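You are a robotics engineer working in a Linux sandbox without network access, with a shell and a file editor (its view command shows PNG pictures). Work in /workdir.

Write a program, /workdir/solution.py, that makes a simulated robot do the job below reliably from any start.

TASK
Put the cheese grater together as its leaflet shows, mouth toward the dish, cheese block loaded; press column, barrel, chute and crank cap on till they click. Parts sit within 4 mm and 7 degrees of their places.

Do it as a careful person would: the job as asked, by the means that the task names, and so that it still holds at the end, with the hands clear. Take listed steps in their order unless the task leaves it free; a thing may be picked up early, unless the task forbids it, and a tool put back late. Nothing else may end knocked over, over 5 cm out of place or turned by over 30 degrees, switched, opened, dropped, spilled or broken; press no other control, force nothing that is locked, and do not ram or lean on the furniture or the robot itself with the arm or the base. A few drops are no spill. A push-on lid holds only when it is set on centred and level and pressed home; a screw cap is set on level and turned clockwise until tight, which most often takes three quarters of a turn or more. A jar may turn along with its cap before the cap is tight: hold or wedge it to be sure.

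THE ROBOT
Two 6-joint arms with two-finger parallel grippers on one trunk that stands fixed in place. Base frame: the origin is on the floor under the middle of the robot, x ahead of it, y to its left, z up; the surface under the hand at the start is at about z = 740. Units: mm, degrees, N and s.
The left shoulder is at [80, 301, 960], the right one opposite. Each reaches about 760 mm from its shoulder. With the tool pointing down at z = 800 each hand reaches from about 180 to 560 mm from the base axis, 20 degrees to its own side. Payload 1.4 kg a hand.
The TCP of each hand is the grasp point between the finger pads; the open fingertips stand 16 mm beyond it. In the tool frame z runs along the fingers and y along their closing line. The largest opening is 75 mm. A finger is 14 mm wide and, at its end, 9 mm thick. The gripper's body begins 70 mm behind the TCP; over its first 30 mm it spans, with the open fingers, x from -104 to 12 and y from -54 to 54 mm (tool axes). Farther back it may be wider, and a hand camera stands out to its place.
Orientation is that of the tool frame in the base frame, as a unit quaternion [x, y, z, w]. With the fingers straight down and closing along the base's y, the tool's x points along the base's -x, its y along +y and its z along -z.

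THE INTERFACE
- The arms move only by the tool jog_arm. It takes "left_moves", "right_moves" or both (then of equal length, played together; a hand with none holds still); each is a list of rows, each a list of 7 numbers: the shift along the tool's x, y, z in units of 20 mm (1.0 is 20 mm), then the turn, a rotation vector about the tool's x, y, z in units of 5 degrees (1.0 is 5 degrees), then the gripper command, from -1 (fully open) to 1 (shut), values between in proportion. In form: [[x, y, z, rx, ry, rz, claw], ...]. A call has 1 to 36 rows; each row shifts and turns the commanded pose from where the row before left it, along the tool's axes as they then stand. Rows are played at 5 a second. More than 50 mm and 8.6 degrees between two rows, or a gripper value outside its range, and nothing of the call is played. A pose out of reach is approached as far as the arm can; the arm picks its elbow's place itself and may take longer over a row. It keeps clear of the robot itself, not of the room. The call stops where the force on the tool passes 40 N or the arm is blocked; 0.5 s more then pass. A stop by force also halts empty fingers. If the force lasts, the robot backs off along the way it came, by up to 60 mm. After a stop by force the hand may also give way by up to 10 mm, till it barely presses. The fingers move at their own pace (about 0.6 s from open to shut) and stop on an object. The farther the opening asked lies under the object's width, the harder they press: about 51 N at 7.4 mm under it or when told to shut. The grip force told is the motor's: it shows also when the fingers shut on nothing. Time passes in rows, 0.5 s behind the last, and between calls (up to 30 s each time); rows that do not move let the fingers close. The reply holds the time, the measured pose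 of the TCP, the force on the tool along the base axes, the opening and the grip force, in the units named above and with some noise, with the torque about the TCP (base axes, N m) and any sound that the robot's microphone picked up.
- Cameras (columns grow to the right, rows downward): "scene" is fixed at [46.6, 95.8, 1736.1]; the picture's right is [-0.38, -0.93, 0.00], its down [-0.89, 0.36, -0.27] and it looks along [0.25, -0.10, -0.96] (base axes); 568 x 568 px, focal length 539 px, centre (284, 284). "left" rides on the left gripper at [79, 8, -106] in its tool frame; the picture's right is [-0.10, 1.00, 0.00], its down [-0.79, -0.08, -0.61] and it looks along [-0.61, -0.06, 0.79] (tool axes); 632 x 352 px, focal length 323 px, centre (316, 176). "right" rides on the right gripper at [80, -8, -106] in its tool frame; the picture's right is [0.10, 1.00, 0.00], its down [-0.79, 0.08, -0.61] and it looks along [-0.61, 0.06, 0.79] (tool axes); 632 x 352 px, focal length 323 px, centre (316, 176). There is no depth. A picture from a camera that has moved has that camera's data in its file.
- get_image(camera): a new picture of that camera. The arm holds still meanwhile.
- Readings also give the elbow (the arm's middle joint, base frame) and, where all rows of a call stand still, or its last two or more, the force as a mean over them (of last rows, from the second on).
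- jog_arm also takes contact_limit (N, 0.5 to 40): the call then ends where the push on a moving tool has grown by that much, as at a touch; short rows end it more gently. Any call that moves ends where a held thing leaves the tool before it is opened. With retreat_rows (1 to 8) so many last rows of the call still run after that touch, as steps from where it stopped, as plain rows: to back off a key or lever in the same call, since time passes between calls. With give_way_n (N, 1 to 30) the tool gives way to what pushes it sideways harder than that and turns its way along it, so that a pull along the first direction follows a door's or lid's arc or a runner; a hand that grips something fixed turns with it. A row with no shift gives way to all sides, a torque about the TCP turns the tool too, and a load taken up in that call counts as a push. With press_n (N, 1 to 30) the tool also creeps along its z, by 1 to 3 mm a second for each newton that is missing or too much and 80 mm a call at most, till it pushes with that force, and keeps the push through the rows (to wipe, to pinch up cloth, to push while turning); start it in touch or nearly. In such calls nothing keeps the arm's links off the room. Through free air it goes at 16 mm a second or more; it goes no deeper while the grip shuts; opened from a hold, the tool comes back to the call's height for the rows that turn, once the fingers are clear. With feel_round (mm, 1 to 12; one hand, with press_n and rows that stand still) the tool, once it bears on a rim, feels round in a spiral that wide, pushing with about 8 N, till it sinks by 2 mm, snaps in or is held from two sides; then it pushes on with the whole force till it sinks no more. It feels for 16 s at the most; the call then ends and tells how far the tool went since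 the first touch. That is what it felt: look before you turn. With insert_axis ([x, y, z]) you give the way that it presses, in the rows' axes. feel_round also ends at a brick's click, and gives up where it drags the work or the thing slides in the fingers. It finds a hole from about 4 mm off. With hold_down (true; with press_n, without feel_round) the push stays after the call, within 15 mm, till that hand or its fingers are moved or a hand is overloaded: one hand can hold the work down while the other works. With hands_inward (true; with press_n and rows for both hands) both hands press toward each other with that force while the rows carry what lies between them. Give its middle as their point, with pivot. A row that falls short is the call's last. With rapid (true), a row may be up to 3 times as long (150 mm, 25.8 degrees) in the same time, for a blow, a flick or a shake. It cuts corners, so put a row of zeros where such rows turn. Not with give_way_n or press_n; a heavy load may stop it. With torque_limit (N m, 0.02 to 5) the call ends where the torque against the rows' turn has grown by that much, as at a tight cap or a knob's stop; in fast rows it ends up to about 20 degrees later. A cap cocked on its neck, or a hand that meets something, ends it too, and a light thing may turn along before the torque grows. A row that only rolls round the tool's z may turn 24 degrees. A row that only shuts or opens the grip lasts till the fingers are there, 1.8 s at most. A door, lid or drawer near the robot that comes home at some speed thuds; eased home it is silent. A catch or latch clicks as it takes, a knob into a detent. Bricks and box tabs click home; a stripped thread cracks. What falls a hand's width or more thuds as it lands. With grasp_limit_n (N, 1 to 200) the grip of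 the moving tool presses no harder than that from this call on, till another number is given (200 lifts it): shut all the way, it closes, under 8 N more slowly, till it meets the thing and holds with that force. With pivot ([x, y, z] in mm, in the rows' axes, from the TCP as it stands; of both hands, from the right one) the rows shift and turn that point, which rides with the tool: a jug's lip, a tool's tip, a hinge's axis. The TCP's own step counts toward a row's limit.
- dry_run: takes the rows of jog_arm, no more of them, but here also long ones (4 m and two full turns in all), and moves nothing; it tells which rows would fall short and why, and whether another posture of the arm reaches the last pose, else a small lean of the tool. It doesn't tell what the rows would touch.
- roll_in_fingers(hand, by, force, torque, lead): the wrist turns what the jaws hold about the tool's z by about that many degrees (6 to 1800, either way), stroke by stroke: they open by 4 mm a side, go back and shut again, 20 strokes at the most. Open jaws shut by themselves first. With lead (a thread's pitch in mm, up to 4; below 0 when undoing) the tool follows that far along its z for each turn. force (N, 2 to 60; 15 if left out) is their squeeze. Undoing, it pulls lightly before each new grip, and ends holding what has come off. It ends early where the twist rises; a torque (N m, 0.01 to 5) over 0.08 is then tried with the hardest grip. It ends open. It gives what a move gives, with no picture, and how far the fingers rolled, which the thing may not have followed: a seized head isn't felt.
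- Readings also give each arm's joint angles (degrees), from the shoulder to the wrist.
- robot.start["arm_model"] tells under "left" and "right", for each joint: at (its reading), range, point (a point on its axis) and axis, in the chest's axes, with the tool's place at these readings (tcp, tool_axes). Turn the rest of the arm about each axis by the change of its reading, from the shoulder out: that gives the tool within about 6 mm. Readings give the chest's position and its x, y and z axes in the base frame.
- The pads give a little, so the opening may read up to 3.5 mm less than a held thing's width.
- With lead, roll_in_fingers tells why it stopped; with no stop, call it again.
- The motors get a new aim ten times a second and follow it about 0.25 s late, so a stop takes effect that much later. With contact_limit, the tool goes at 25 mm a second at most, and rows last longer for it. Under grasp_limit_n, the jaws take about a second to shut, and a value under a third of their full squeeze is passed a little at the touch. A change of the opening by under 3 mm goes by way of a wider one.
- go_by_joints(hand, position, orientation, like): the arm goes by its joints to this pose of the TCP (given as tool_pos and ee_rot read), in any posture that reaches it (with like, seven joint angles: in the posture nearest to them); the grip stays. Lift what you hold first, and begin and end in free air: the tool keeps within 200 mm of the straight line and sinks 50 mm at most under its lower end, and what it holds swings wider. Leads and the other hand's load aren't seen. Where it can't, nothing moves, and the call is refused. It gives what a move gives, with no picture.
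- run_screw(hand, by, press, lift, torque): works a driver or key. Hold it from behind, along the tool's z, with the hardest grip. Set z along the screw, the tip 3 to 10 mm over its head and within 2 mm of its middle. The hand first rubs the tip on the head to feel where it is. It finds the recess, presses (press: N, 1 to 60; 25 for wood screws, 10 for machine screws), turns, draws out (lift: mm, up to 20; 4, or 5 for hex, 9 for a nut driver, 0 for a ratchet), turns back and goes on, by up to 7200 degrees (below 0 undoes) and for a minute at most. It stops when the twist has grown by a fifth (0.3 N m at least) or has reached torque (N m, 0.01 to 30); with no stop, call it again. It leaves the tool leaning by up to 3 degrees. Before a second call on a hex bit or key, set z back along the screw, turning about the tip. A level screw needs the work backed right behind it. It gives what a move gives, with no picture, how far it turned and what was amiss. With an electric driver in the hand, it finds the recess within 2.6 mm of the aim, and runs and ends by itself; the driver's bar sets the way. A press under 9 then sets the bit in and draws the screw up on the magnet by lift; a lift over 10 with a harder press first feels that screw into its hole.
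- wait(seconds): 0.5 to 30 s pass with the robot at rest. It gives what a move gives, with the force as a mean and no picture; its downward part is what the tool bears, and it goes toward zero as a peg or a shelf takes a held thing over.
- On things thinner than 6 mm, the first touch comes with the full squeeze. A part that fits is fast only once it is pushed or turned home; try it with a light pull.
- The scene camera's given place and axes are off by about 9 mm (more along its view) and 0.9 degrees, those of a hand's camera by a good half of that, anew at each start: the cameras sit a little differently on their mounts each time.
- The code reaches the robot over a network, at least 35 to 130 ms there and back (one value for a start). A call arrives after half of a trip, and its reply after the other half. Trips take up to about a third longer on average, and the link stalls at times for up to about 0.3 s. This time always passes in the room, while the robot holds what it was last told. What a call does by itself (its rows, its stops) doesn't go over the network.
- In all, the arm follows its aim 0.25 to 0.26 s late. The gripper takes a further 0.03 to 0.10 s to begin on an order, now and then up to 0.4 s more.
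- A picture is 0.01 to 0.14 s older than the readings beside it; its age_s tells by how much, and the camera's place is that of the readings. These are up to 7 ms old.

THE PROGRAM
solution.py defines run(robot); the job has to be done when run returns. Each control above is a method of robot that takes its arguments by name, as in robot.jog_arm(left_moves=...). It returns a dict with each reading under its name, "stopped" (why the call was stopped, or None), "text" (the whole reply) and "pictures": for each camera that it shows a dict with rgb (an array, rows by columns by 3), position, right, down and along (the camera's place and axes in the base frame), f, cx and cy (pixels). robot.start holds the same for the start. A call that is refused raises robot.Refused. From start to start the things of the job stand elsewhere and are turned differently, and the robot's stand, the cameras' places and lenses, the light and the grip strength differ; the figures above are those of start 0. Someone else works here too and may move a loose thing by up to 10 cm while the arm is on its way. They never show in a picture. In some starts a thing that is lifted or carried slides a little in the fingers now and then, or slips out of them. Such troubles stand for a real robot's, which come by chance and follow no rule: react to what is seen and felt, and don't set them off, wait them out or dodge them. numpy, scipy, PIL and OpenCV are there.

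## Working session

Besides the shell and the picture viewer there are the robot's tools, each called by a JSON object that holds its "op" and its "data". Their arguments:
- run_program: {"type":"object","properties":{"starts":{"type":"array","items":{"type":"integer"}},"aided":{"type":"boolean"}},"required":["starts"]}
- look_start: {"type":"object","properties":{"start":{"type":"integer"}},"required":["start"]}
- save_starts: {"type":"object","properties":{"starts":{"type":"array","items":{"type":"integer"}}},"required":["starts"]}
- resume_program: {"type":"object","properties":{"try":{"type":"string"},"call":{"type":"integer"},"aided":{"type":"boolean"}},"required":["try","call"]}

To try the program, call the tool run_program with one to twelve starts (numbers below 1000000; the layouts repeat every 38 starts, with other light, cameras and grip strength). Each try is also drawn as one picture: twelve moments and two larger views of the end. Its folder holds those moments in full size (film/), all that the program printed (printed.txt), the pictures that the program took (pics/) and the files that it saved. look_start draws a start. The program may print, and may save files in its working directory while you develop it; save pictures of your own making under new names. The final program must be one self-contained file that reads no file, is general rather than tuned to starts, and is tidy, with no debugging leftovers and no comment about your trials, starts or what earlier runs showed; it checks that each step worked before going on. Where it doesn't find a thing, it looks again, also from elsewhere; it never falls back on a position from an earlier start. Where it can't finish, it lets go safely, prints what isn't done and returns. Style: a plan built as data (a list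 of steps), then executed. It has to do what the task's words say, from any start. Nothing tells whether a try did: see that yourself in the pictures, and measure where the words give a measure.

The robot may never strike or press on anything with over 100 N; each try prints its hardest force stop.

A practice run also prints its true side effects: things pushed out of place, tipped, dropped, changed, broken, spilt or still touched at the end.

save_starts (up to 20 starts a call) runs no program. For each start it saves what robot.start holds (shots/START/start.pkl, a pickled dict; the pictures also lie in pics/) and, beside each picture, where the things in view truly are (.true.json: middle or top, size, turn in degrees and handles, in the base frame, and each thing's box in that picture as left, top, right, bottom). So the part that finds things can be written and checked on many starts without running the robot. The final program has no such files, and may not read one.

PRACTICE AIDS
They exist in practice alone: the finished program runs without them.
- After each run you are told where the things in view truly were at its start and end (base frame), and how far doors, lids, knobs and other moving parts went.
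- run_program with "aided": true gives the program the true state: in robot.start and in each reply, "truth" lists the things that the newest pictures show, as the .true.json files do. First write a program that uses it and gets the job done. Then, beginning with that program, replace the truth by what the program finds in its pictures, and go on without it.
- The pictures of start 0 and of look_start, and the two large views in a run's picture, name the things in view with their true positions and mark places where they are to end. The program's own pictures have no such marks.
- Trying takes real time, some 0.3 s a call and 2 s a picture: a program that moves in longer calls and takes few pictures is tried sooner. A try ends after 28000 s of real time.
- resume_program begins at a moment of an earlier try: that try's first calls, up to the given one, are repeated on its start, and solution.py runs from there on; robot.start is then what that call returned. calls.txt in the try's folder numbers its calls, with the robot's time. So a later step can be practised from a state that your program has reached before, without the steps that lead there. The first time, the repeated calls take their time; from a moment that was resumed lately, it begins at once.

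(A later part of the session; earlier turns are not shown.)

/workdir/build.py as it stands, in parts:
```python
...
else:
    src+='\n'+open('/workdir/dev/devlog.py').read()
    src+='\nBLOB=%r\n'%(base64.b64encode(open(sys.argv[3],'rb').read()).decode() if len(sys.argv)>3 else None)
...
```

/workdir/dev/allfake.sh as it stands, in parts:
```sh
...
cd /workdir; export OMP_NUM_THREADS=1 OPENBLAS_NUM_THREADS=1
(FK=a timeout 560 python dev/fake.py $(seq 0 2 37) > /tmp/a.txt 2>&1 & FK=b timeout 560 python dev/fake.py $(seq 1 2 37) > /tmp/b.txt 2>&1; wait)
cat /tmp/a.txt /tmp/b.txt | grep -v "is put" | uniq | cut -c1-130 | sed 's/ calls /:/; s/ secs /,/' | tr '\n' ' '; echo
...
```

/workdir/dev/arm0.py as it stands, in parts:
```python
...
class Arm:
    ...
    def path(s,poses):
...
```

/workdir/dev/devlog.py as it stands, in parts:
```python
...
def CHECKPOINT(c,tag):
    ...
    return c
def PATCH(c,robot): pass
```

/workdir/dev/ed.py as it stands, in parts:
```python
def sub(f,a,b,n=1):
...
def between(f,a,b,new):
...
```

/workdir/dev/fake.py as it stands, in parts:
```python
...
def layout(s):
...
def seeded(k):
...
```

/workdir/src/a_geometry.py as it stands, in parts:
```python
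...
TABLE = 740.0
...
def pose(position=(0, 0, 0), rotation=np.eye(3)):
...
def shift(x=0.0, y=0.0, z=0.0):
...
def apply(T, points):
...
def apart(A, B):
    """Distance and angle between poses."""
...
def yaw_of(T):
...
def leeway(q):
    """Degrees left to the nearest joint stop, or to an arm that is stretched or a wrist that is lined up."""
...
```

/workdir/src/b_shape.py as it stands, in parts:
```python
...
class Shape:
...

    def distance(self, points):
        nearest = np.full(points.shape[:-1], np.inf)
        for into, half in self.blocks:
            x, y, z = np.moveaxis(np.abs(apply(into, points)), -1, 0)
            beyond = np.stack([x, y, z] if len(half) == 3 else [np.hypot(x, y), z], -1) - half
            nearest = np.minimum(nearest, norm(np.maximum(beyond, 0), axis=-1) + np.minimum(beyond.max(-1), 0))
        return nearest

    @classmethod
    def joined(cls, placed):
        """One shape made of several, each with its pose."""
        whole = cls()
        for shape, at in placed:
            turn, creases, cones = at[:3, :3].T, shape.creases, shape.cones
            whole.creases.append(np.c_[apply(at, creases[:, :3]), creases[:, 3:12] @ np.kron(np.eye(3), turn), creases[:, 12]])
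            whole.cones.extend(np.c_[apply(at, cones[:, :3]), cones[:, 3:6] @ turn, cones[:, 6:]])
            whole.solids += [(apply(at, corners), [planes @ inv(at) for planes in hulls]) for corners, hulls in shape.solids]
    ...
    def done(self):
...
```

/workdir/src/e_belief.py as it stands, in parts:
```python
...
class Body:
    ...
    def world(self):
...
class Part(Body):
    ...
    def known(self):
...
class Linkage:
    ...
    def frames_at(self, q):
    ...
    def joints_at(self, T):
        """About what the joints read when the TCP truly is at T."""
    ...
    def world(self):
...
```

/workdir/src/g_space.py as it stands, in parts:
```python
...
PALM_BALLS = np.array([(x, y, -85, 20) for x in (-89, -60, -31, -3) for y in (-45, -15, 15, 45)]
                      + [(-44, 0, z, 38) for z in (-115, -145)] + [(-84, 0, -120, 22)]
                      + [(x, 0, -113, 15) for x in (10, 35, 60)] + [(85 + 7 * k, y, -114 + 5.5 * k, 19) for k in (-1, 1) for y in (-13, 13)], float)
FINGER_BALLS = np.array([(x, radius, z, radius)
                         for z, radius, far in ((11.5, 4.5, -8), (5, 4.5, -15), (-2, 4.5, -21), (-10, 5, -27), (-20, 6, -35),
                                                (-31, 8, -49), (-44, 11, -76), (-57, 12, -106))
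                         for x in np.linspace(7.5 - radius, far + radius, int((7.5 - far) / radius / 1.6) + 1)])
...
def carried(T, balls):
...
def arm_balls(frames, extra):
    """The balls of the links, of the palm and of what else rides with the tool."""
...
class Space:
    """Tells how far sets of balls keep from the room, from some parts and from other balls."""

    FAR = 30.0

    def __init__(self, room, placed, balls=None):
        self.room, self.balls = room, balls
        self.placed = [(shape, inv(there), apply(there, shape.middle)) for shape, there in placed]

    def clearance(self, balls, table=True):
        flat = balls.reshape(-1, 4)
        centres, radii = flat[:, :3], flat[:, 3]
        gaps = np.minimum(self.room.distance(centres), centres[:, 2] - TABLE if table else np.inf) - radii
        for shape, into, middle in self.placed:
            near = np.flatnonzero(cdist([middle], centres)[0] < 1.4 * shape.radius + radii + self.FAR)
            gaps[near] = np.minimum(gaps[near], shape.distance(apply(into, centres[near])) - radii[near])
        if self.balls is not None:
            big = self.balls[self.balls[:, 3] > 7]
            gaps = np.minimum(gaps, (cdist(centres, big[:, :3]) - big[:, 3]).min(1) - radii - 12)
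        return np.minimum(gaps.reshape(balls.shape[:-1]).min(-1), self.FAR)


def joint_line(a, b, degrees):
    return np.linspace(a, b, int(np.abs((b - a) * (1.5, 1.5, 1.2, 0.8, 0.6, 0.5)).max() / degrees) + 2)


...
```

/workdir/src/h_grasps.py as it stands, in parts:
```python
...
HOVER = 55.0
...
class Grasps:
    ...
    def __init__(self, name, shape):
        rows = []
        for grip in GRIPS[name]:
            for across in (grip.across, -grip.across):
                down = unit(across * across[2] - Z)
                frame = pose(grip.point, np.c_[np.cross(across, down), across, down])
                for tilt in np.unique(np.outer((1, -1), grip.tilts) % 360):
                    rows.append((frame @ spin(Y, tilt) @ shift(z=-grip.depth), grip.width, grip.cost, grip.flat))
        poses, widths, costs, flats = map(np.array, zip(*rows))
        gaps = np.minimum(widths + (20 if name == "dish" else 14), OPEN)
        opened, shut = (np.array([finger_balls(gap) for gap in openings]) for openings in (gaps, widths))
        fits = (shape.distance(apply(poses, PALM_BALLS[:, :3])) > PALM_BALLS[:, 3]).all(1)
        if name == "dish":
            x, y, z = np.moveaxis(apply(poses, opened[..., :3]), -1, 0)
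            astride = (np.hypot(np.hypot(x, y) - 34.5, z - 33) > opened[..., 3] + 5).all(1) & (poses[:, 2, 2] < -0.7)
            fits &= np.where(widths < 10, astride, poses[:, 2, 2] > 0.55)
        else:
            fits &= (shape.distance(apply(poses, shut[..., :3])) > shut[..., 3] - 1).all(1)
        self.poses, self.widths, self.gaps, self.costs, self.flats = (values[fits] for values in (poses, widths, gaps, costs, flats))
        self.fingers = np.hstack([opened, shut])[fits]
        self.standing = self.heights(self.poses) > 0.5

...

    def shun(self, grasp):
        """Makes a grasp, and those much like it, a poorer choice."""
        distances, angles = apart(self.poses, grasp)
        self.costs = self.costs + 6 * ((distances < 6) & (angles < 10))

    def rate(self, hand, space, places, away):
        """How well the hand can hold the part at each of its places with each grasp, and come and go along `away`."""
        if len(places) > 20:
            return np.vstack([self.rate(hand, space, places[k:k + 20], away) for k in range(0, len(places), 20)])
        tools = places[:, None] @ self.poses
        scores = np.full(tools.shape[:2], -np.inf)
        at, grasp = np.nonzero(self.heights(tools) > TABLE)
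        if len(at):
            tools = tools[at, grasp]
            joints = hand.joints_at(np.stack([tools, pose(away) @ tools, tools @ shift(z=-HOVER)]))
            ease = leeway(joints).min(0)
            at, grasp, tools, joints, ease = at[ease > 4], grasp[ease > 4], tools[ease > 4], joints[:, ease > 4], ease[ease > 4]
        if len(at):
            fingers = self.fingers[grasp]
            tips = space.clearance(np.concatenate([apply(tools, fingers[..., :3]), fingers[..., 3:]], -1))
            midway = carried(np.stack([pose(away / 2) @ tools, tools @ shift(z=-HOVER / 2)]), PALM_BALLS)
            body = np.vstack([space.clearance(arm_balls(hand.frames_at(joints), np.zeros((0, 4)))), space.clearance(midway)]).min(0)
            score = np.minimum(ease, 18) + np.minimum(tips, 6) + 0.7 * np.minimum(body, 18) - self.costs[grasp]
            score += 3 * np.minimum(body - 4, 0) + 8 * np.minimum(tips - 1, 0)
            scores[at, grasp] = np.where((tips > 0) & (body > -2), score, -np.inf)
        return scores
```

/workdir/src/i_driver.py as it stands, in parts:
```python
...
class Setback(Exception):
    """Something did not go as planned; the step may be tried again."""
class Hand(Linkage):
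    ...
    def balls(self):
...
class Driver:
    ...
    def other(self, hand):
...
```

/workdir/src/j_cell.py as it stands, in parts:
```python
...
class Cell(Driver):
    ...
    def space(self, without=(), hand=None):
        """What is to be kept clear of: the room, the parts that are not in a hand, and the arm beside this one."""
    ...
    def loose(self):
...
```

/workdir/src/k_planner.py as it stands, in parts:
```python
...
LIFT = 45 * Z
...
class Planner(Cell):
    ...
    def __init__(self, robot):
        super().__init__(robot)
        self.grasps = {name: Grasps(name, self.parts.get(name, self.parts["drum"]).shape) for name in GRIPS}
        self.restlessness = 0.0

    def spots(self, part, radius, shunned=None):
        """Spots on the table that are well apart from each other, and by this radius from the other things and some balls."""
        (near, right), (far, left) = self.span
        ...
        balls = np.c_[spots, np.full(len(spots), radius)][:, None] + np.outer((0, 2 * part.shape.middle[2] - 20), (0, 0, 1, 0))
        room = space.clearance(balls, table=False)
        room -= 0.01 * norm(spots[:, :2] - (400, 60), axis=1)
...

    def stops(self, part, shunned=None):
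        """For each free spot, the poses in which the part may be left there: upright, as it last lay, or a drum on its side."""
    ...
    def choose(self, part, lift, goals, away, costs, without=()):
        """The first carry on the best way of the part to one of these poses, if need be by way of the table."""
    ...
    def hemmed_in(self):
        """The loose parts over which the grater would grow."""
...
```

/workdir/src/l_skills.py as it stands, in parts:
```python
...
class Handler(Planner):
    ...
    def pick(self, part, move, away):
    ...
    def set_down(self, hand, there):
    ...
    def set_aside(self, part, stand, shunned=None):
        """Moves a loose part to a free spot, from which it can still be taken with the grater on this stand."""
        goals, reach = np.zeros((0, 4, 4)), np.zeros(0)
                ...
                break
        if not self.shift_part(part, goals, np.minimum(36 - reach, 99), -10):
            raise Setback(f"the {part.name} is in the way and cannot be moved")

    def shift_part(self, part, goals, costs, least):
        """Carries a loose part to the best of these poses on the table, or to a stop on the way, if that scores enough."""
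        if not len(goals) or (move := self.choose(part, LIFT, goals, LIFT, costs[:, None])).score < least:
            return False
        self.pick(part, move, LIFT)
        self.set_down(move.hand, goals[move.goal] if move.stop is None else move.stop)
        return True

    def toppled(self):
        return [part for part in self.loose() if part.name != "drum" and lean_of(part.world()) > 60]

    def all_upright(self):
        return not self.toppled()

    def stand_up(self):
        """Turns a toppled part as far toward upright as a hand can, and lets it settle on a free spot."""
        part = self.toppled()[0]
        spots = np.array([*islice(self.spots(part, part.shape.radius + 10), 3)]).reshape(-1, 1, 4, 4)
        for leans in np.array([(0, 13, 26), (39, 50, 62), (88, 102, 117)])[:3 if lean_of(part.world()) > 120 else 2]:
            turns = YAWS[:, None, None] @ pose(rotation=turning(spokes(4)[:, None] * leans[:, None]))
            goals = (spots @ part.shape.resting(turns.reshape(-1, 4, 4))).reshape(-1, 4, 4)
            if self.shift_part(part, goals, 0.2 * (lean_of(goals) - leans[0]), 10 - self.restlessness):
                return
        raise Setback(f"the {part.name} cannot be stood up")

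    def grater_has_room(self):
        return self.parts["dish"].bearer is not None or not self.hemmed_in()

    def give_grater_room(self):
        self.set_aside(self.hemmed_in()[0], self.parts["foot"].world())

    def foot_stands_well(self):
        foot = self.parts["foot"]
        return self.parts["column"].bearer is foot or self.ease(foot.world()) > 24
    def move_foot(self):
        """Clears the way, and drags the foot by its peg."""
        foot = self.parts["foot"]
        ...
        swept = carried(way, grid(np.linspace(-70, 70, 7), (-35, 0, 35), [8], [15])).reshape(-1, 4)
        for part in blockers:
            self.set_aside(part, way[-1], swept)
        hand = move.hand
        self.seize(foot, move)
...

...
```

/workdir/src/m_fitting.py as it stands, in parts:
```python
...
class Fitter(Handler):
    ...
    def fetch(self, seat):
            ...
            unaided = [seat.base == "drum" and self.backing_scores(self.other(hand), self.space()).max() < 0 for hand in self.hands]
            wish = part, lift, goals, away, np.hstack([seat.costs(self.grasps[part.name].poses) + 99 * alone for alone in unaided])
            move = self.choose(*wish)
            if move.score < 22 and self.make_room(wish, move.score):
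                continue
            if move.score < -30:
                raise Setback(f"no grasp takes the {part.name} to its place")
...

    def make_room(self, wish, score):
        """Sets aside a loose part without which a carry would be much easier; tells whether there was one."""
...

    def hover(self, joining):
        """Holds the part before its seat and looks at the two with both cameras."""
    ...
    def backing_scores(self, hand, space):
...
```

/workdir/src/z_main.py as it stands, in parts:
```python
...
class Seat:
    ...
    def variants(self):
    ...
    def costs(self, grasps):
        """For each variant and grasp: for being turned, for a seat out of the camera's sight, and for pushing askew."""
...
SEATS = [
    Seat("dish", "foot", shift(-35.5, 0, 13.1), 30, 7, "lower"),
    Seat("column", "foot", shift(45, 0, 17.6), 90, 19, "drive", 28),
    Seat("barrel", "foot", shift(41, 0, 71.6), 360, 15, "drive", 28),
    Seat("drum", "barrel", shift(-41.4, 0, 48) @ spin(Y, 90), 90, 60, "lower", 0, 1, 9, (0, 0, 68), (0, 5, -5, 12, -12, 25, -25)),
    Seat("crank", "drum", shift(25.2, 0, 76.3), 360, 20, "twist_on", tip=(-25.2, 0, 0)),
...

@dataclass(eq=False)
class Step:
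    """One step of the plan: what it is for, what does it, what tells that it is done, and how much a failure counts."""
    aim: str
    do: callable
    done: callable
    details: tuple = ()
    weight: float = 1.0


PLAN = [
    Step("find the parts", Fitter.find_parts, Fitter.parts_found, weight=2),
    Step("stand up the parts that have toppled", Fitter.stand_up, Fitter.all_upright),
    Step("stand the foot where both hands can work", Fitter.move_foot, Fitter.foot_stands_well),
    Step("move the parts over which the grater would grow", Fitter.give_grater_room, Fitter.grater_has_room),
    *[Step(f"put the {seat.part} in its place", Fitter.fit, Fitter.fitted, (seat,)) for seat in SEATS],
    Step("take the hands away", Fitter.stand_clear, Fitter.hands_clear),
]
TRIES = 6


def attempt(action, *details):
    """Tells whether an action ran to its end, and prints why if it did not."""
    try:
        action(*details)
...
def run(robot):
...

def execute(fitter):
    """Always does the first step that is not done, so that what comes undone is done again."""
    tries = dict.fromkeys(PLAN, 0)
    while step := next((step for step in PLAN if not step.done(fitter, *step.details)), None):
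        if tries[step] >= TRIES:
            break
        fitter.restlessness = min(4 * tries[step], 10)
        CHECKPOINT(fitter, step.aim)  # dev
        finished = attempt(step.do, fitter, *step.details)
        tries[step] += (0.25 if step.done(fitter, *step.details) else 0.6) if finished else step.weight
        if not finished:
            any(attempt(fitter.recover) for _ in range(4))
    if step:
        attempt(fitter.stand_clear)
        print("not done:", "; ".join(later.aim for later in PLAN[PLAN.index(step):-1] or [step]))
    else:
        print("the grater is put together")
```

```bash
cd /workdir && nproc; cat > /tmp/prof.py <<'E'
import sys; sys.path.insert(0,'/workdir/dev')
from fake import *
import cProfile,pstats
f=seeded(2); print({n:len(g.poses) for n,g in f.grasps.items()}, len(FINGER_BALLS), len(PALM_BALLS))
cProfile.run('execute(f)','/tmp/p.out'); pstats.Stats('/tmp/p.out').sort_stats('tottime').print_stats(12)
E
export OMP_NUM_THREADS=1 OPENBLAS_NUM_THREADS=1; python /tmp/prof.py | cut -c1-150 | grep -v "^$"; ps aux | grep python | grep -v grep | cut -c1-150
```

```text
2
{'foot': 20, 'dish': 134, 'column': 240, 'barrel': 152, 'drum': 144, 'flange': 22, 'crank': 308, 'cap': 320, 'chute': 240, 'cheese': 240, 'pusher': 17
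the grater is put together
Mon Dec 21 16:56:18 2026    /tmp/p.out
         6473342 function calls (6461073 primitive calls) in 77.202 seconds
   Ordered by: internal time
   List reduced from 433 to 12 due to restriction <12>
   ncalls  tottime  percall  cumtime  percall filename:lineno(function)
   144350   13.379    0.000   13.379    0.000 {method 'reduce' of 'numpy.ufunc' objects}
    94023    9.243    0.000    9.793    0.000 /workdir/solution.py:48(apply)
     2349    8.314    0.004   52.006    0.022 /workdir/solution.py:1024(clearance)
    23873    7.066    0.000    7.067    0.000 {built-in method scipy.spatial._distance_pybind.cdist_euclidean}
    22633    6.598    0.000   26.501    0.001 /workdir/solution.py:236(distance)
     2349    4.155    0.002    5.711    0.002 /workdir/solution.py:1008(distance)
     1371    3.783    0.003    3.783    0.003 {built-in method numpy._core._multiarray_umath.c_einsum}
    38310    1.566    0.000    1.755    0.000 /workdir/solution.py:35(turning)
  398/324    1.323    0.003   53.712    0.166 /workdir/solution.py:1148(rate)
     4831    1.310    0.000    2.900    0.001 /workdir/solution.py:124(joints_for)
```

```bash
cd /workdir && python - <<'E'
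import sys; sys.path.insert(0,'dev')
from ed import *
between('src/b_shape.py','    def distance(self, points):','    @classmethod','''    def distance(self, points):
        columns, nearest = points.reshape(-1, 3).T, np.inf
        for into, half in self.blocks:
            x, y, z = np.abs(into[:3, :3] @ columns + into[:3, 3:])
            beyond = np.array([x, y, z] if len(half) == 3 else [np.sqrt(x * x + y * y), z]) - half[:, None]
            nearest = np.minimum(nearest, norm(np.maximum(beyond, 0), axis=0) + np.minimum(beyond.max(0), 0))
        return nearest.reshape(points.shape[:-1])

''')
between('src/g_space.py','    FAR = 30.0','def joint_line','''    def __init__(self, room, placed, balls=None):
        self.room, self.balls = room, balls
        self.placed = [(shape, inv(there), apply(there, shape.middle)) for shape, there in placed]

    def clearance(self, balls, enough=20.0, table=True):
        flat = balls.reshape(-1, 4)
        centres, (x, y, z, radii) = flat[:, :3], flat.T.copy()
        gaps = np.minimum(self.room.distance(centres), z - TABLE if table else np.inf) - radii
        low = np.flatnonzero(z - radii < max(middle[2] + shape.radius for shape, _, middle in self.placed) + enough if self.placed else [])
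        x, y, z, reach = x[low], y[low], z[low], radii[low] + enough
        for shape, into, (a, b, c) in self.placed:
            near = low[(x - a) ** 2 + (y - b) ** 2 + (z - c) ** 2 < (1.25 * shape.radius + reach) ** 2]
            gaps[near] = np.minimum(gaps[near], shape.distance(apply(into, centres[near])) - radii[near])
        if self.balls is not None:
            big = self.balls[self.balls[:, 3] > 7]
            gaps = np.minimum(gaps, (cdist(big[:, :3], centres) - big[:, 3:]).min(0) - radii - 12)
        return np.minimum(gaps.reshape(balls.shape[:-1]).min(-1), enough)


''')
sub('src/g_space.py','''        low = np.flatnonzero(z - radii < max(middle[2] + shape.radius for shape, _, middle in self.placed) + enough if self.placed else [])
        x, y, z, reach = x[low], y[low], z[low], radii[low] + enough
        for shape, into, (a, b, c) in self.placed:
            near = low[(x - a) ** 2 + (y - b) ** 2 + (z - c) ** 2 < (1.25 * shape.radius + reach) ** 2]
''','''        low = np.flatnonzero(z - radii < self.top + enough)
        x, y, z, reach = x[low], y[low], z[low], radii[low] + enough
        for shape, into, (a, b, c) in self.placed:
            near = low[(x - a) ** 2 + (y - b) ** 2 + (z - c) ** 2 < (1.25 * shape.radius + reach) ** 2]
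''')
sub('src/g_space.py','''for shape, there in placed]
''','''for shape, there in placed]
        self.top = max((apply(there, shape.corners)[:, 2].max() for shape, there in placed), default=TABLE)
''')
sub('src/h_grasps.py','fingers[..., 3:]], -1))','fingers[..., 3:]], -1), 6)')
sub('src/h_grasps.py','np.minimum(ease, 18) + np.minimum(tips, 6)','np.minimum(ease, 18) + tips')
sub('src/k_planner.py','space.clearance(balls, table=False)','space.clearance(balls, 30, table=False)')
between('src/h_grasps.py','        self.standing = ','    def shun','''        self.balls = np.hstack([self.fingers, np.broadcast_to(PALM_BALLS, (len(self.fingers), *PALM_BALLS.shape))]).swapaxes(1, 2)
        self.standing = self.heights(self.poses[None])[0] > 0.5

    def heights(self, tools):
        """How high the lowest point of the hand is, for sets of one pose for each grasp."""
        return (tools[..., 2, :3].swapaxes(0, 1) @ self.balls[:, :3] - self.balls[:, 3:]).min(-1).T + tools[..., 2, 3]

''')
E
python build.py dev; export OMP_NUM_THREADS=1 OPENBLAS_NUM_THREADS=1; python /tmp/prof.py | cut -c1-130 | grep -v "^$" | sed -n '3,14p'; cat dev/why.py
```

```text
2401 lines
Mon Dec 21 16:57:27 2026    /tmp/p.out
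         3992566 function calls (3980297 primitive calls) in 48.160 seconds
   Ordered by: internal time
   List reduced from 421 to 12 due to restriction <12>
   ncalls  tottime  percall  cumtime  percall filename:lineno(function)
     2349    8.859    0.004   25.511    0.011 /workdir/solution.py:1023(clearance)
    46738    4.755    0.000    5.071    0.000 /workdir/solution.py:48(apply)
     2349    4.100    0.002    5.611    0.002 /workdir/solution.py:1008(distance)
    22633    3.612    0.000    5.728    0.000 /workdir/solution.py:236(distance)
   146024    3.506    0.000    3.506    0.000 {method 'reduce' of 'numpy.ufunc' objects}
     1240    2.654    0.002    2.654    0.002 {built-in method scipy.spatial._distance_pybind.cdist_euclidean}
    38310    1.610    0.000    1.809    0.000 /workdir/solution.py:35(turning)
import sys; sys.path.insert(0,'/workdir/dev')
from fake import *
def why(f,name,n=3):
    part=f.parts[name]; g=f.grasps[name]; tools=part.world()@g.poses; out=[]
    obs={p.name:Space(type('R',(),{'distance':lambda s,c:np.full(len(c),99.)})(),[(p.shape,p.world())]) for p in f.scene.known() if p is not part}; obs['room']=Space(f.room,[])
    for h in f.hands:
        j=h.joints_at(np.stack([tools,pose(45*Z)@tools,tools@shift(z=-HOVER)])); ease=leeway(j).min(0)
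        for k in np.flatnonzero(ease>0):
            tips=carried(tools[k],g.fingers[k]); body=arm_balls(h.frames_at(j[:,k]),np.zeros((0,4)))
            t=min((float(s.clearance(tips,table=o=='room')),o) for o,s in obs.items()); b=min((float(s.clearance(body,table=o=='room').min()),o) for o,s in obs.items())
            out.append((min(t[0]-.8,b[0]-2,ease[k]-4),h.name,k,f'ease {ease[k]:.0f} tips {t[0]:.1f} {t[1]} body {b[0]:.1f} {b[1]} z',tools[k][:3,2].round(2).tolist()))
    for o in sorted(out,reverse=True)[:n]: print('   ',*o[1:])
if __name__=='__main__':
  for k,name in [(int(a.split(':')[0]),a.split(':')[1]) for a in sys.argv[1:]]:
    f=seeded(k); print(k,name)
    for seat in SEATS:
        if seat.part==name: break
        f.parts[seat.part].put(f.parts[seat.base],seat.at,np.eye(6))
    why(f,name,5)
```

```bash
cd /workdir && export OMP_NUM_THREADS=1 OPENBLAS_NUM_THREADS=1; python dev/why.py 1:cheese 2:crank 7:crank; grep -A12 "===== 1$" /tmp/fkb/log.txt | grep "CHOOSE\|STEP move" | cut -c1-130|head -4; for k in 2 8 10; do awk "/===== $k\$/{f=1;next} /=====/{f=0} f" /tmp/fka/log.txt | grep "CHOOSE c[ra]\|STAND\|SETB" | cut -c1-130 | sed "s/^/$k /"; done; python - <<'E'
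import sys; sys.path.insert(0,'/workdir/dev')
from fake import *
for k in (1,2,8,16):
    T,r=layout(k); print(k,'wall',r.wall,'leaf',r.leaflet,{n:(int(t[0,3]),int(t[1,3]),int(yaw_of(t))) for n,t in T.items()})
E
```

```text
1 cheese
    right 236 ease 16 tips 20.0 barrel body -2.1 hopper z [0.51, 0.32, -0.8]
    right 116 ease 19 tips -1.5 room body -3.8 hopper z [0.51, 0.32, -0.8]
    right 235 ease 37 tips 20.0 barrel body -5.9 hopper z [0.6, 0.37, -0.71]
    right 234 ease 49 tips 20.0 barrel body -14.7 hopper z [0.67, 0.42, -0.62]
    right 115 ease 38 tips -1.7 room body -17.3 hopper z [0.6, 0.37, -0.71]
2 crank
    left 306 ease 24 tips 19.9 room body 20.0 barrel z [0.39, 0.01, -0.92]
    left 305 ease 41 tips 19.7 room body 20.0 barrel z [0.5, 0.01, -0.87]
    left 304 ease 54 tips 19.5 room body 20.0 barrel z [0.6, 0.02, -0.8]
    left 303 ease 65 tips 19.3 room body 20.0 barrel z [0.69, 0.02, -0.72]
    left 280 ease 25 tips 19.7 room body 20.0 barrel z [0.36, -0.14, -0.92]
7 crank
    right 150 ease 37 tips 17.0 chute body 14.8 drum z [0.37, 0.14, -0.92]
    left 150 ease 17 tips 17.0 chute body 14.8 drum z [0.37, 0.14, -0.92]
    right 149 ease 51 tips 13.4 chute body 16.8 drum z [0.47, 0.18, -0.87]
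    left 149 ease 29 tips 13.4 chute body 16.8 drum z [0.47, 0.18, -0.87]
    right 176 ease 37 tips 10.8 chute body 15.7 drum z [0.29, 0.27, -0.92]
[0 0s] STEP move the parts over which the grater would grow
[0 0s] CHOOSE cap [438.  -4. 740.] yaw -174 tilt 0  take 35 end 34 direct 34 stops 1 score 34
2 [235 0s] CHOOSE crank [610. 143. 740.] yaw 114 tilt 0  take 29 end 35 direct -inf stops 181 score 14
2 [235 0s] CHOOSE crank [610. 143. 740.] yaw 114 tilt 0  take 29 end 35 direct -inf stops 181 score 14
2 [235 0s] CHOOSE crank [610. 143. 740.] yaw 114 tilt 0  take 29 end 35 direct -inf stops 181 score 14
2 [235 0s] CHOOSE crank [610. 143. 740.] yaw 114 tilt 0  take 29 end 35 direct -inf stops 181 score 14
2 [235 0s] CHOOSE crank [610. 143. 740.] yaw 114 tilt 0  take 29 end 35 direct -inf stops 37 score 19
2 [259 0s] CHOOSE crank [454.8 -32.  740. ] yaw 120 tilt 0  take 34 end 35 direct 17 stops 163 score 19
2 [259 0s] CHOOSE crank [454.8 -32.  740. ] yaw 120 tilt 0  take 34 end 35 direct 17 stops 163 score 19
2 [259 0s] CHOOSE crank [454.8 -32.  740. ] yaw 120 tilt 0  take 34 end 35 direct 17 stops 163 score 19
2 [259 0s] CHOOSE crank [454.8 -32.  740. ] yaw 120 tilt 0  take 34 end 35 direct 17 stops 163 score 19
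2 [259 0s] CHOOSE crank [454.8 -32.  740. ] yaw 120 tilt 0  take 34 end 35 direct 30 stops 1 score 31
2 [282 0s] CHOOSE crank [454.8 -32.  740. ] yaw 120 tilt 0  take 34 end 35 direct 30 stops 1 score 31
2 [334 0s] CHOOSE cap [564. -98. 740.] yaw 141 tilt 0  take 34 end 33 direct 28 stops 1 score 29
8 [234 0s] CHOOSE crank [510. 128. 740.] yaw 82 tilt 0  take 33 end 13 direct -inf stops 559 score -inf
8 [234 0s] CHOOSE crank [510. 128. 740.] yaw 82 tilt 0  take 33 end 13 direct -inf stops 559 score -inf
8 [234 0s] CHOOSE crank [510. 128. 740.] yaw 82 tilt 0  take 33 end 28 direct -inf stops 55 score 21
8 [257 0s] CHOOSE crank [510. 128. 740.] yaw 82 tilt 0  take 33 end 28 direct -inf stops 19 score 21
8 [257 0s] CHOOSE crank [510. 128. 740.] yaw 82 tilt 0  take 33 end 28 direct -inf stops 19 score 21
8 [257 0s] CHOOSE crank [510. 128. 740.] yaw 82 tilt 0  take 33 end 28 direct -inf stops 19 score 21
8 [257 0s] CHOOSE crank [510. 128. 740.] yaw 82 tilt 0  take 33 end 28 direct -inf stops 19 score 21
8 [257 0s] CHOOSE crank [510. 128. 740.] yaw 82 tilt 0  take 33 end 28 direct -inf stops 19 score 21
8 [280 0s] CHOOSE crank [403.8 -70.  740. ] yaw 20 tilt 0  take 33 end 28 direct 26 stops 1 score 26
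8 [337 0s] CHOOSE cap [ 364. -166.  740.] yaw 140 tilt 0  take 35 end 31 direct 29 stops 1 score 30
10 [178 0s] CHOOSE crank [634. 294. 740.] yaw 25 tilt 0  take 33 end 35 direct -inf stops 541 score 15
10 [178 0s] CHOOSE crank [634. 294. 740.] yaw 25 tilt 0  take 33 end 35 direct -inf stops 541 score 15
10 [178 0s] CHOOSE crank [634. 294. 740.] yaw 25 tilt 0  take 33 end 35 direct -inf stops 541 score 15
10 [178 0s] CHOOSE crank [634. 294. 740.] yaw 25 tilt 0  take 33 end 35 direct -inf stops 163 score 18
10 [178 0s] CHOOSE crank [634. 294. 740.] yaw 25 tilt 0  take 33 end 35 direct -inf stops 163 score 18
10 [201 0s] CHOOSE crank [387.8 -58.  740. ] yaw -20 tilt 0  take 29 end 35 direct 20 stops 1 score 21
10 [201 0s] CHOOSE crank [387.8 -58.  740. ] yaw -20 tilt 0  take 29 end 35 direct 20 stops 1 score 21
10 [201 0s] CHOOSE crank [387.8 -58.  740. ] yaw -20 tilt 0  take 29 end 35 direct 20 stops 1 score 21
10 [201 0s] CHOOSE crank [387.8 -58.  740. ] yaw -20 tilt 0  take 29 end 35 direct 20 stops 1 score 21
10 [201 0s] CHOOSE crank [387.8 -58.  740. ] yaw -20 tilt 0  take 29 end 35 direct 20 stops 1 score 21
10 [253 0s] CHOOSE cap [507. 339. 740.] yaw 126 tilt 0  take 35 end 33 direct -inf stops 36 score 23
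10 [278 0s] CHOOSE cap [375. -70. 740.] yaw 80 tilt 0  take 35 end 33 direct 27 stops 1 score 28
1 wall 478.0 leaf 695.0 {'foot': (399, 114, -89), 'hopper': (430, -230, 0), 'barrel': (400, 276, -164), 'drum': (475, 367, 38), 'dish': (604, 260, -160), 'pusher': (489, 90, -2), 'chute': (497, 215, 15), 'column': (364, 361, -175), 'cheese': (658, -116, -58), 'crank': (522, 17, 102), 'cap': (438, -4, -174)}
2 wall 428.0 leaf 645.0 {'foot': (322, 68, -89), 'hopper': (380, -280, 0), 'barrel': (346, 358, -133), 'drum': (323, -101, -157), 'dish': (447, 172, 105), 'pusher': (618, -164, -25), 'chute': (447, 59, -174), 'column': (535, -33, 165), 'cheese': (396, -97, 136), 'crank': (610, 143, 114), 'cap': (564, -98, 141)}
8 wall 428.0 leaf 645.0 {'foot': (380, 102, -52), 'hopper': (380, -280, 0), 'barrel': (415, 286, 59), 'drum': (579, 134, 100), 'dish': (522, 295, -13), 'pusher': (462, -111, -154), 'chute': (527, 21, -53), 'column': (590, 212, -9), 'cheese': (307, -65, -57), 'crank': (510, 128, 82), 'cap': (364, -166, 140)}
16 wall 428.0 leaf 695.0 {'foot': (491, 142, 180), 'hopper': (430, -280, 0), 'barrel': (458, 255, -160), 'drum': (557, 290, 94), 'dish': (462, -84, -46), 'pusher': (457, 15, -173), 'chute': (344, -68, -91), 'column': (527, 362, -17), 'cheese': (624, -101, 95), 'crank': (675, -12, 102), 'cap': (369, 87, 100)}
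```

```bash
cd /workdir && python - <<'E'
import sys; sys.path.insert(0,'dev')
from ed import *
sub('src/h_grasps.py','(body > -2)','(body > -5)')
between('src/m_fitting.py','    def make_room','    def hover','')
sub('src/m_fitting.py','''            wish = part, lift, goals, away, np.hstack([seat.costs(self.grasps[part.name].poses) + 99 * alone for alone in unaided])
            move = self.choose(*wish)
            if move.score < 22 and self.make_room(wish, move.score):
                continue
''','''            wish = part, lift, goals, away, np.hstack([seat.costs(self.grasps[part.name].poses) + 99 * alone for alone in unaided])
            move = self.choose(*wish)
            if move.score < 22 and self.make_room(wish, move.score):
                continue
''')
between('src/l_skills.py','    def shift_part','    def toppled','''    def shift_part(self, part, goals, costs, least):
        """Carries a loose part to the best of these poses on the table, or to a stop on the way, if that scores enough."""
        wish = part, LIFT, goals, LIFT, costs[:, None]
        if not len(goals):
            return False
        move = self.choose(*wish)
        if move.score < 8 and self.make_room(wish, move.score):
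            return True
        if move.score > least:
            self.pick(part, move, LIFT)
            self.set_down(move.hand, goals[move.goal] if move.stop is None else move.stop)
        return move.score > least

    def make_room(self, wish, score):
        """Sets aside a loose part without which a carry would be much easier; tells whether there was one."""
        part, _, goals, *_ = wish
        others = [other for other in self.loose() if other is not part and other not in self.waiting]
        others = sorted(others, key=lambda other: min(apart(other.world(), there)[0] for there in (part.world(), goals[0])))[:4]
        if not others or self.choose(*wish, without=others).score <= score + 6:
            return False
        for count in range(1, len(others) + 1):
            move = self.choose(*wish, without=others[:count])
            if move.score > score + 6:
                tools = np.array([part.world(), goals[move.goal] if move.stop is None else part.world()]) @ move.grasp
                hands = carried(tools, np.vstack([PALM_BALLS, (0, 0, -20, 45)]) + (0, 0, 0, 8)).reshape(-1, 4)
                self.waiting.append(part)
                try:
                    return self.set_aside(others[count - 1], self.parts["foot"].world(), hands)
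                finally:
                    self.waiting.pop()
        return False

''')
sub('src/l_skills.py','''        if not self.shift_part(part, goals, np.minimum(36 - reach, 99), -10):
            raise Setback(f"the {part.name} is in the way and cannot be moved")
''','''        return self.shift_part(part, goals, np.minimum(36 - reach, 99), -10)
''')
sub('src/l_skills.py','''"""Moves a loose part to a free spot, from which it can still be taken with the grater on this stand."""''','''"""Moves a loose part to a spot from which it can be taken with the grater on this stand; tells whether anything moved."""''')
sub('src/l_skills.py','''        self.set_aside(self.hemmed_in()[0], self.parts["foot"].world())
''','''        if not any(self.set_aside(part, self.parts["foot"].world()) for part in self.hemmed_in()):
            raise Setback("a part is in the grater's way and cannot be moved")
''')
sub('src/l_skills.py','''        for part in blockers:
            self.set_aside(part, way[-1], swept)
''','''        if blockers:
            if not self.set_aside(blockers[0], way[-1], swept):
                raise Setback(f"the {blockers[0].name} is in the foot's way and cannot be moved")
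            return
''')
sub('src/l_skills.py','''"""Clears the way, and drags the foot by its peg."""''','''"""Drags the foot by its peg, or first clears a part out of its way."""''')
sub('src/k_planner.py','self.restlessness = 0.0','self.restlessness, self.waiting = 0.0, []')
sub('dev/devlog.py','def PATCH(c,robot): pass','def PATCH(c,robot): c.waiting=[]')
between('src/z_main.py','@dataclass(eq=False)','def attempt','''@dataclass(eq=False)
class Step:
    """One step of the plan: what it is for, what does it, and what tells that it is done.

    It may fail `tries` times; after that the job goes on without it if it only `helps`."""
    aim: str
    do: callable
    done: callable
    details: tuple = ()
    tries: int = 6
    helps: bool = False


PLAN = [
    Step("find the parts", Fitter.find_parts, Fitter.parts_found, tries=4),
    Step("stand up the parts that have toppled", Fitter.stand_up, Fitter.all_upright, helps=True),
    Step("stand the foot where both hands can work", Fitter.move_foot, Fitter.foot_stands_well, helps=True),
    Step("move the parts over which the grater would grow", Fitter.give_grater_room, Fitter.grater_has_room, tries=3, helps=True),
    *[Step(f"put the {seat.part} in its place", Fitter.fit, Fitter.fitted, (seat,)) for seat in SEATS],
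    Step("take the hands away", Fitter.stand_clear, Fitter.hands_clear),
]


''')
between('src/z_main.py','def execute(fitter):',None,'''def execute(fitter):
    """Always does the first step that is not done, so that what comes undone is done again."""
    tried = dict.fromkeys(PLAN, 0.0)

    def due(step):
        return not (step.helps and tried[step] >= step.tries or step.done(fitter, *step.details))

    while (step := next(filter(due, PLAN), None)) and tried[step] < step.tries:
        fitter.restlessness = min(4 * int(tried[step]), 10)
        CHECKPOINT(fitter, step.aim)  # dev
        if attempt(step.do, fitter, *step.details):
            tried[step] += 0.5 if due(step) else 0.15
        else:
            tried[step] += 1
            any(attempt(fitter.recover) for _ in range(4))
    if step:
        attempt(fitter.stand_clear)
        left = [later for later in PLAN if later.details and not later.done(fitter, *later.details)]
        print("not done:", "; ".join(later.aim for later in left or [step]))
    else:
        print("the grater is put together")
''')
E
python build.py dev; sed -i 's/timeout 560/timeout 1100/g' dev/allfake.sh; dev/allfake.sh 12
```

```text
2419 lines
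Still running in the background as job /tmp/bash_jobs.1000/2abd30affca4 (pid 1329).
```

```bash
cat /tmp/bash_jobs.1000/2abd30affca4/stdout | cut -c1-900
```

```text
2419 lines
0:433,13 2:483,23 4:478,14 6:449,13 8:504,33 10:420,19 12:480,17 14:441,12 16:576,61 setback: no way was found for the right arm 18:455,39 20:540,58 22:432,10 24:535,33 26:469,14 28:524,33 30:429,14 32:407,15 34:432,23 36:485,32 1:447,18 3:504,19 5:443,15 7:461,16 9:500,22 11:400,19 13:403,12 15:421,12 17:574,33 19:509,37 21:463,20 setback: the crank could not be taken the right way 23:800,406 25:450,13 27:450,15 29:480,27 31:425,19 33:483,20 35:490,19 37:472,62 
8 [0 0s] STEP move the parts over which the grater would grow
8 [229 0s] CHOOSE crank [510. 128. 740.] yaw 82 tilt 0  take 33 end 13 direct -inf stops 559 score -inf
16 [0 0s] STAND [491. 142. 740.] yaw 180 tilt 0 -> [500. 160. 740.] yaw -90 tilt 0 ['barrel'] 
16 [25 0s] STAND [491. 142. 740.] yaw 180 tilt 0 -> [500. 160. 740.] yaw -90 tilt 0 [] 
16 [55 0s] STEP move the parts over which the grater would grow
16 [55 0s] CHOOSE column [527. 362. 740.] yaw -17 tilt 0  take -inf end 37 direct -inf stops 1 score -inf
16 [79 0s] STEP move the parts over which the grater would grow
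16 [102 0s] STEP move the parts over which the grater would grow
16 [125 0s] STEP move the parts over which the grater would grow
20 [244 0s] CHOOSE crank [541. 368. 740.] yaw -79 tilt 0  take 31 end 35 direct -inf stops 361 score 9
22 [0 0s] STAND [309. 225. 740.] yaw 98 tilt 0 -> [340. 120. 740.] yaw 114 tilt 0 [] 
28 [0 0s] STAND [354.  47. 740.] yaw -121 tilt 0 -> [360.  40. 740.] yaw -114 tilt 0 [] 
30 [0 0s] STAND [288.  81. 740.] yaw 6 tilt 0 -> [280.  60. 740.] yaw 78 tilt 0 [] 
36 [214 0s] CHOOSE crank [659. 178. 740.] yaw -124 tilt 0  take 28 end 35 direct -inf stops 235 score 11
1 [0 0s] STEP move the parts over which the grater would grow
1 [379 0s] CHOOSE cheese [ 658. -116.  740.] yaw -58 tilt 0  take 2 end 35 direct 2 stops 1 score 5
5 [0 0s] STAND [309. 169. 740.] yaw 94 tilt 0 -> [320. 100. 740.] yaw 102 tilt 0 [] 
7 [188 0s] CHOOSE crank [507.  21. 740.] yaw -92 tilt 0  take 29 end 36 direct -inf stops 289 score 9
9 [0 0s] STAND [400. 142. 740.] yaw 77 tilt 0 -> [400.  60. 740.] yaw 78 tilt 0 ['pusher'] 
9 [24 0s] STAND [400. 142. 740.] yaw 77 tilt 0 -> [400.  60. 740.] yaw 78 tilt 0 [] 
17 [0 0s] STAND [414. 147. 740.] yaw 99 tilt 0 -> [440. 100. 740.] yaw 102 tilt 0 [] 
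17 [25 0s] STEP move the parts over which the grater would grow
19 [0 0s] STAND [421. 177. 740.] yaw -20 tilt 0 -> [420. 180. 740.] yaw -90 tilt 0 [] 
19 [262 0s] CHOOSE crank [ 593. -100.  740.] yaw 164 tilt 0  take 29 end 35 direct -inf stops 325 score 8
23 [0 0s] STEP move the parts over which the grater would grow
23 [54 0s] CHOOSE column [300. 398. 740.] yaw -142 tilt 0  take 7 end 37 direct 7 stops 1 score 9
25 [0 0s] STAND [368. 104. 740.] yaw 91 tilt 0 -> [380.  80. 740.] yaw 102 tilt 0 [] 
29 [0 0s] STEP move the parts over which the grater would grow
33 [0 0s] STAND [398. 178. 740.] yaw 74 tilt 0 -> [420. 140. 740.] yaw 114 tilt 0 ['pusher'] 
33 [24 0s] STAND [398. 178. 740.] yaw 74 tilt 0 -> [420. 140. 740.] yaw 114 tilt 0 [] 
37 [183 0s] CHOOSE crank [482.  70. 740.] yaw 79 tilt 0  take 33 end 35 direct -inf stops 577 score 9
```

```bash
cd /workdir; cat /tmp/fk[ab]/log.txt | awk '/=====/{k=$4} /CHOOSE (crank|cap)/{last[k" "$4]=$NF} END{for(i=0;i<38;i++) printf "%d:%s/%s ", i, last[i" crank"], last[i" cap"]}'; echo; awk "/===== 23\$/{f=1;next} /=====/{f=0} f" /tmp/fkb/log.txt | grep "CHOOSE\|STAND\|SETB" | cut -c1-120 | awk '{k=$1$4; if(k!=p) print; p=k}' | sed -n '5,24p'; awk "/===== 18\$/{f=1;next} /=====/{f=0} f" /tmp/fka/log.txt | grep -B3 "SETB" | cut -c1-170; python - <<'E'
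import sys; sys.path.insert(0,'/workdir/dev')
from fake import *
for k in (23,):
    T,r=layout(k); print(k,'wall',r.wall,'leaf',r.leaflet,{n:(int(t[0,3]),int(t[1,3]),int(yaw_of(t))) for n,t in T.items()})
E
```

```text
0:33/33 1:31/31 2:31/29 3:33/32 4:32/25 5:29/32 6:32/32 7:23/32 8:26/30 9:32/27 10:21/28 11:20/33 12:25/28 13:28/29 14:29/32 15:29/29 16:30/33 17:28/28 18:29/26 19:27/32 20:30/25 21:33/24 22:33/33 23:14/23 24:31/27 25:33/33 26:28/32 27:23/29 28:32/28 29:33/32 30:32/29 31:31/31 32:23/32 33:25/29 34:27/33 35:33/33 36:18/32 37:33/33 
[77 0s] CHOOSE column [300. 398. 740.] yaw -142 tilt 0  take 37 end 37 direct 24 stops 37 score 29
[101 0s] CHOOSE column [348. -57. 740.] yaw 120 tilt 0  take 37 end 37 direct 37 stops 1 score 37
[132 0s] CHOOSE barrel [474.5 171.  740. ] yaw 0 tilt 0  take 37 end 36 direct 36 stops 1 score 36
[166 0s] CHOOSE drum [521. 398. 740.] yaw 67 tilt 0  take 37 end 35 direct -inf stops 386 score 23
[192 0s] CHOOSE drum [467.9 123.8 767.6] yaw -124 tilt 92  take 37 end 35 direct 27 stops 1 score 28
[255 0s] CHOOSE crank [321. 298. 740.] yaw -140 tilt 0  take 34 end 35 direct -inf stops 595 score 2
[255 0s] CHOOSE chute [450.1  15.  740. ] yaw 40 tilt 0  take 37 end 37 direct 37 stops 1 score 37
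[280 0s] CHOOSE crank [321. 298. 740.] yaw -140 tilt 0  take 34 end 35 direct -inf stops 595 score 2
[280 0s] CHOOSE chute [450.1  15.  740. ] yaw 40 tilt 0  take 37 end 37 direct 37 stops 1 score 37
[301 0s] CHOOSE crank [321. 298. 740.] yaw -140 tilt 0  take 34 end 35 direct -inf stops 595 score 2
[301 0s] CHOOSE chute [450.1  15.  740. ] yaw 40 tilt 0  take 37 end 37 direct 37 stops 1 score 37
[322 0s] CHOOSE crank [321. 298. 740.] yaw -140 tilt 0  take 34 end 35 direct -inf stops 595 score 2
[322 0s] CHOOSE chute [450.1  15.  740. ] yaw 40 tilt 0  take 37 end 37 direct 37 stops 1 score 37
[344 0s] CHOOSE crank [321. 298. 740.] yaw -140 tilt 0  take 34 end 35 direct -inf stops 595 score 2
[344 0s] CHOOSE chute [450.1  15.  740. ] yaw 40 tilt 0  take 37 end 37 direct 37 stops 1 score 37
[366 0s] CHOOSE crank [321. 298. 740.] yaw -140 tilt 0  take 34 end 35 direct -inf stops 595 score 2
[366 0s] CHOOSE chute [450.1  15.  740. ] yaw 40 tilt 0  take 37 end 37 direct 37 stops 1 score 37
[387 0s] SETBACK fetch < fit < attempt :: solution.Setback: the crank could not be taken the right way
[387 0s] CHOOSE crank [321. 298. 740.] yaw -140 tilt 0  take 34 end 35 direct -inf stops 595 score 2
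[410 0s] CHOOSE crank [480.8 159.  740. ] yaw -100 tilt 0  take 34 end 35 direct -inf stops 595 score 2
[13 0s]  jog l 3 sum [ -9.7  -5.4 -18.3  -0.3   0.2   0. ] at [515.1  69.1 817.1] F [-0.2  0.6  0.1] gap 4  
[13 0s]   step l miss [-0.2  0.1 -0.4] 0.0 lag [-0.1 -0.1 -0.1  0.6  0.5  0.5]
[14 0s]  jog l 21 sum [  53.1 -120.1   -0.4   47.2   23.3   95.3] at [365.2  34.5 818.8] F [-0.2  0.6  0.1] gap 4  
[14 0s] SETBACK travel < look_at < look_across < hover < fit < attempt :: solution.Setback: no way was found for the right arm
--
[70 0s]   step l miss [-0.4  0.2 -0.4] 0.2 lag [-0.1 -0.1 -0.1  0.6 -0.5 -0.4]
[71 0s]  jog l 21 sum [ 173.5 -221.1  -60.3   -1.     0.5   -2.6] at [345.3 115.7 840.2] F [-0.2  0.6  0.1] gap 34  
[72 0s]  jog r 3 sum [0. 0. 0. 0. 0. 0.] at [ 253.8 -298.1 1078.1] F [-0.2 -1.1  0.2] gap 75.0  
[72 0s] SETBACK travel < look_at < look_across < hover < fit < attempt :: solution.Setback: no way was found for the right arm
23 wall 478.0 leaf 645.0 {'foot': (340, 85, -95), 'hopper': (380, -230, 0), 'barrel': (432, 298, -89), 'drum': (521, 398, 66), 'dish': (454, 162, 85), 'pusher': (578, 46, -101), 'chute': (350, -57, 13), 'column': (300, 398, -142), 'cheese': (502, -50, -102), 'crank': (321, 298, -140), 'cap': (446, 88, -165)}
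```

```bash
cd /workdir; cat > dev/endwhy.py <<'E'
import sys; sys.path.insert(0,'/workdir/dev')
from fake import *
k=int(sys.argv[1]); n=sys.argv[2]; f=seeded(k); seat=[s for s in SEATS if s.part==n][0]
i=[s.details==(seat,) for s in PLAN].index(True); PLAN[:]=PLAN[:i]+PLAN[-1:]; execute(f)
print({p.name:(*p.world()[:2,3].round().astype(int).tolist(),int(yaw_of(p.world()))) for p in f.scene.known() if not p.bearer})
p=f.parts[n]; g=f.grasps[n]; goals=f.parts[seat.base].world()@seat.variants(); away=-seat.way*goals[0,:3,2]*(seat.depth+25); sp=f.space([p]); cost=seat.costs(g.poses)
obs={q.name:Space(type('R',(),{'distance':lambda s,c:np.full(len(c),99.)})(),[(q.shape,q.world())]) for q in f.scene.known() if q is not p}; obs['room']=Space(f.room,[])
st=np.vstack(list(f.stops(p)))
for h in f.hands:
    e=g.rate(h,sp,goals,away); s=g.rate(h,sp,st,LIFT).max(0)
    print(h.name,'backing',f.backing_scores(f.other(h),f.space()).max().round())
    for k in np.argsort(-np.where(g.standing,(e-cost).max(0),-999))[:5]:
        if e[:,k].max()==-np.inf: break
        v=(e-cost)[:,k].argmax(); T=goals[v]@g.poses[k]; j=h.joints_at(np.stack([T,pose(away)@T,T@shift(z=-HOVER)])); body=arm_balls(h.frames_at(j),np.zeros((0,4)))
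        b=min((float(x.clearance(body,table=o=='room').min()),o) for o,x in obs.items())
        print('  ',k,'w',g.widths[k],'z',g.poses[k][:3,2].round(2),'x',g.poses[k][:3,0].round(1),f'end {e[v,k]:.0f} cost {cost[v,k]:.0f} ease {leeway(j).min():.0f} body {b[0]:.1f} {b[1]} stop {s[k]:.0f}')
E
export OMP_NUM_THREADS=1 OPENBLAS_NUM_THREADS=1; (FK=a python dev/endwhy.py 23 crank > /tmp/a.txt;FK=a python dev/endwhy.py 11 crank >> /tmp/a.txt) & (FK=b python dev/endwhy.py 36 crank > /tmp/b.txt; FK=b python dev/endwhy.py 10 crank >> /tmp/b.txt); wait; cat /tmp/a.txt /tmp/b.txt | grep -v "is put"
```

```text
{'foot': (340, 85, -95), 'hopper': (380, -230, 0), 'pusher': (578, 46, -101), 'chute': (450, 15, 40), 'cheese': (502, -50, -102), 'crank': (321, 298, -140), 'cap': (446, 88, -165)}
left backing -inf
right backing 31.0
   33 w 22.0 z [ 0.5  0.  -0.9] x [0.9 0.  0.5] end 35 cost 0 ease 32 body 20.0 barrel stop -16
   32 w 22.0 z [ 0.4  0.  -0.9] x [0.9 0.  0.4] end 14 cost 0 ease 25 body 0.7 hopper stop 24
{'foot': (362, 20, 79), 'hopper': (380, -280, 0), 'pusher': (467, 103, -81), 'chute': (565, -20, 9), 'cheese': (304, -105, 159), 'crank': (319, 156, -171), 'cap': (380, -130, 58)}
left backing 29.0
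   27 w 22.0 z [ 0.5  0.  -0.9] x [-0.9  0.  -0.5] end 35 cost 0 ease 20 body 20.0 barrel stop 33
   26 w 22.0 z [ 0.6  0.  -0.8] x [-0.8  0.  -0.6] end 35 cost 0 ease 27 body 20.0 barrel stop 32
   25 w 22.0 z [ 0.7  0.  -0.7] x [-0.7  0.  -0.7] end 35 cost 0 ease 34 body 20.0 barrel stop 25
   28 w 22.0 z [ 0.4  0.  -0.9] x [-0.9  0.  -0.4] end 31 cost 0 ease 13 body 20.0 barrel stop 33
   33 w 22.0 z [ 0.5  0.  -0.9] x [0.9 0.  0.5] end 30 cost 0 ease 13 body 20.0 barrel stop 32
right backing 26.0
{'foot': (389, 179, -97), 'hopper': (430, -180, 0), 'pusher': (585, 153, 133), 'chute': (355, 19, -12), 'cheese': (482, 278, -2), 'crank': (659, 178, -124), 'cap': (489, 142, 160)}
left backing -inf
   237 w 20.0 z [ 0.7  0.3 -0.6] x [-0.6 -0.2 -0.8] end 13 cost 2 ease 5 body 19.4 hopper stop 26
right backing 32.0
   33 w 22.0 z [ 0.5  0.  -0.9] x [0.9 0.  0.5] end 35 cost 0 ease 41 body 20.0 barrel stop -inf
   32 w 22.0 z [ 0.4  0.  -0.9] x [0.9 0.  0.4] end 32 cost 0 ease 36 body 13.1 hopper stop -17
   31 w 22.0 z [ 0.3  0.  -1. ] x [1.  0.  0.3] end 30 cost 0 ease 32 body 9.9 hopper stop 17
   273 w 20.0 z [ 0.4  0.4 -0.8] x [0.6 0.6 0.6] end 7 cost 0 ease 25 body 0.7 hopper stop 22
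   140 w 20.0 z [ 0.1 -0.2 -1. ] x [ 0.4 -0.9  0.3] end -4 cost 0 ease 6 body 1.3 hopper stop 26
{'foot': (393, 93, -92), 'hopper': (430, -230, 0), 'pusher': (552, -21, -168), 'chute': (469, -94, 4), 'cheese': (629, 66, 19), 'crank': (634, 294, 25), 'cap': (507, 339, 126)}
left backing -inf
right backing 31.0
   33 w 22.0 z [ 0.5  0.  -0.9] x [0.9 0.  0.5] end 35 cost 0 ease 29 body 20.0 barrel stop 20
   32 w 22.0 z [ 0.4  0.  -0.9] x [0.9 0.  0.4] end 12 cost 0 ease 21 body 0.3 hopper stop 12
```

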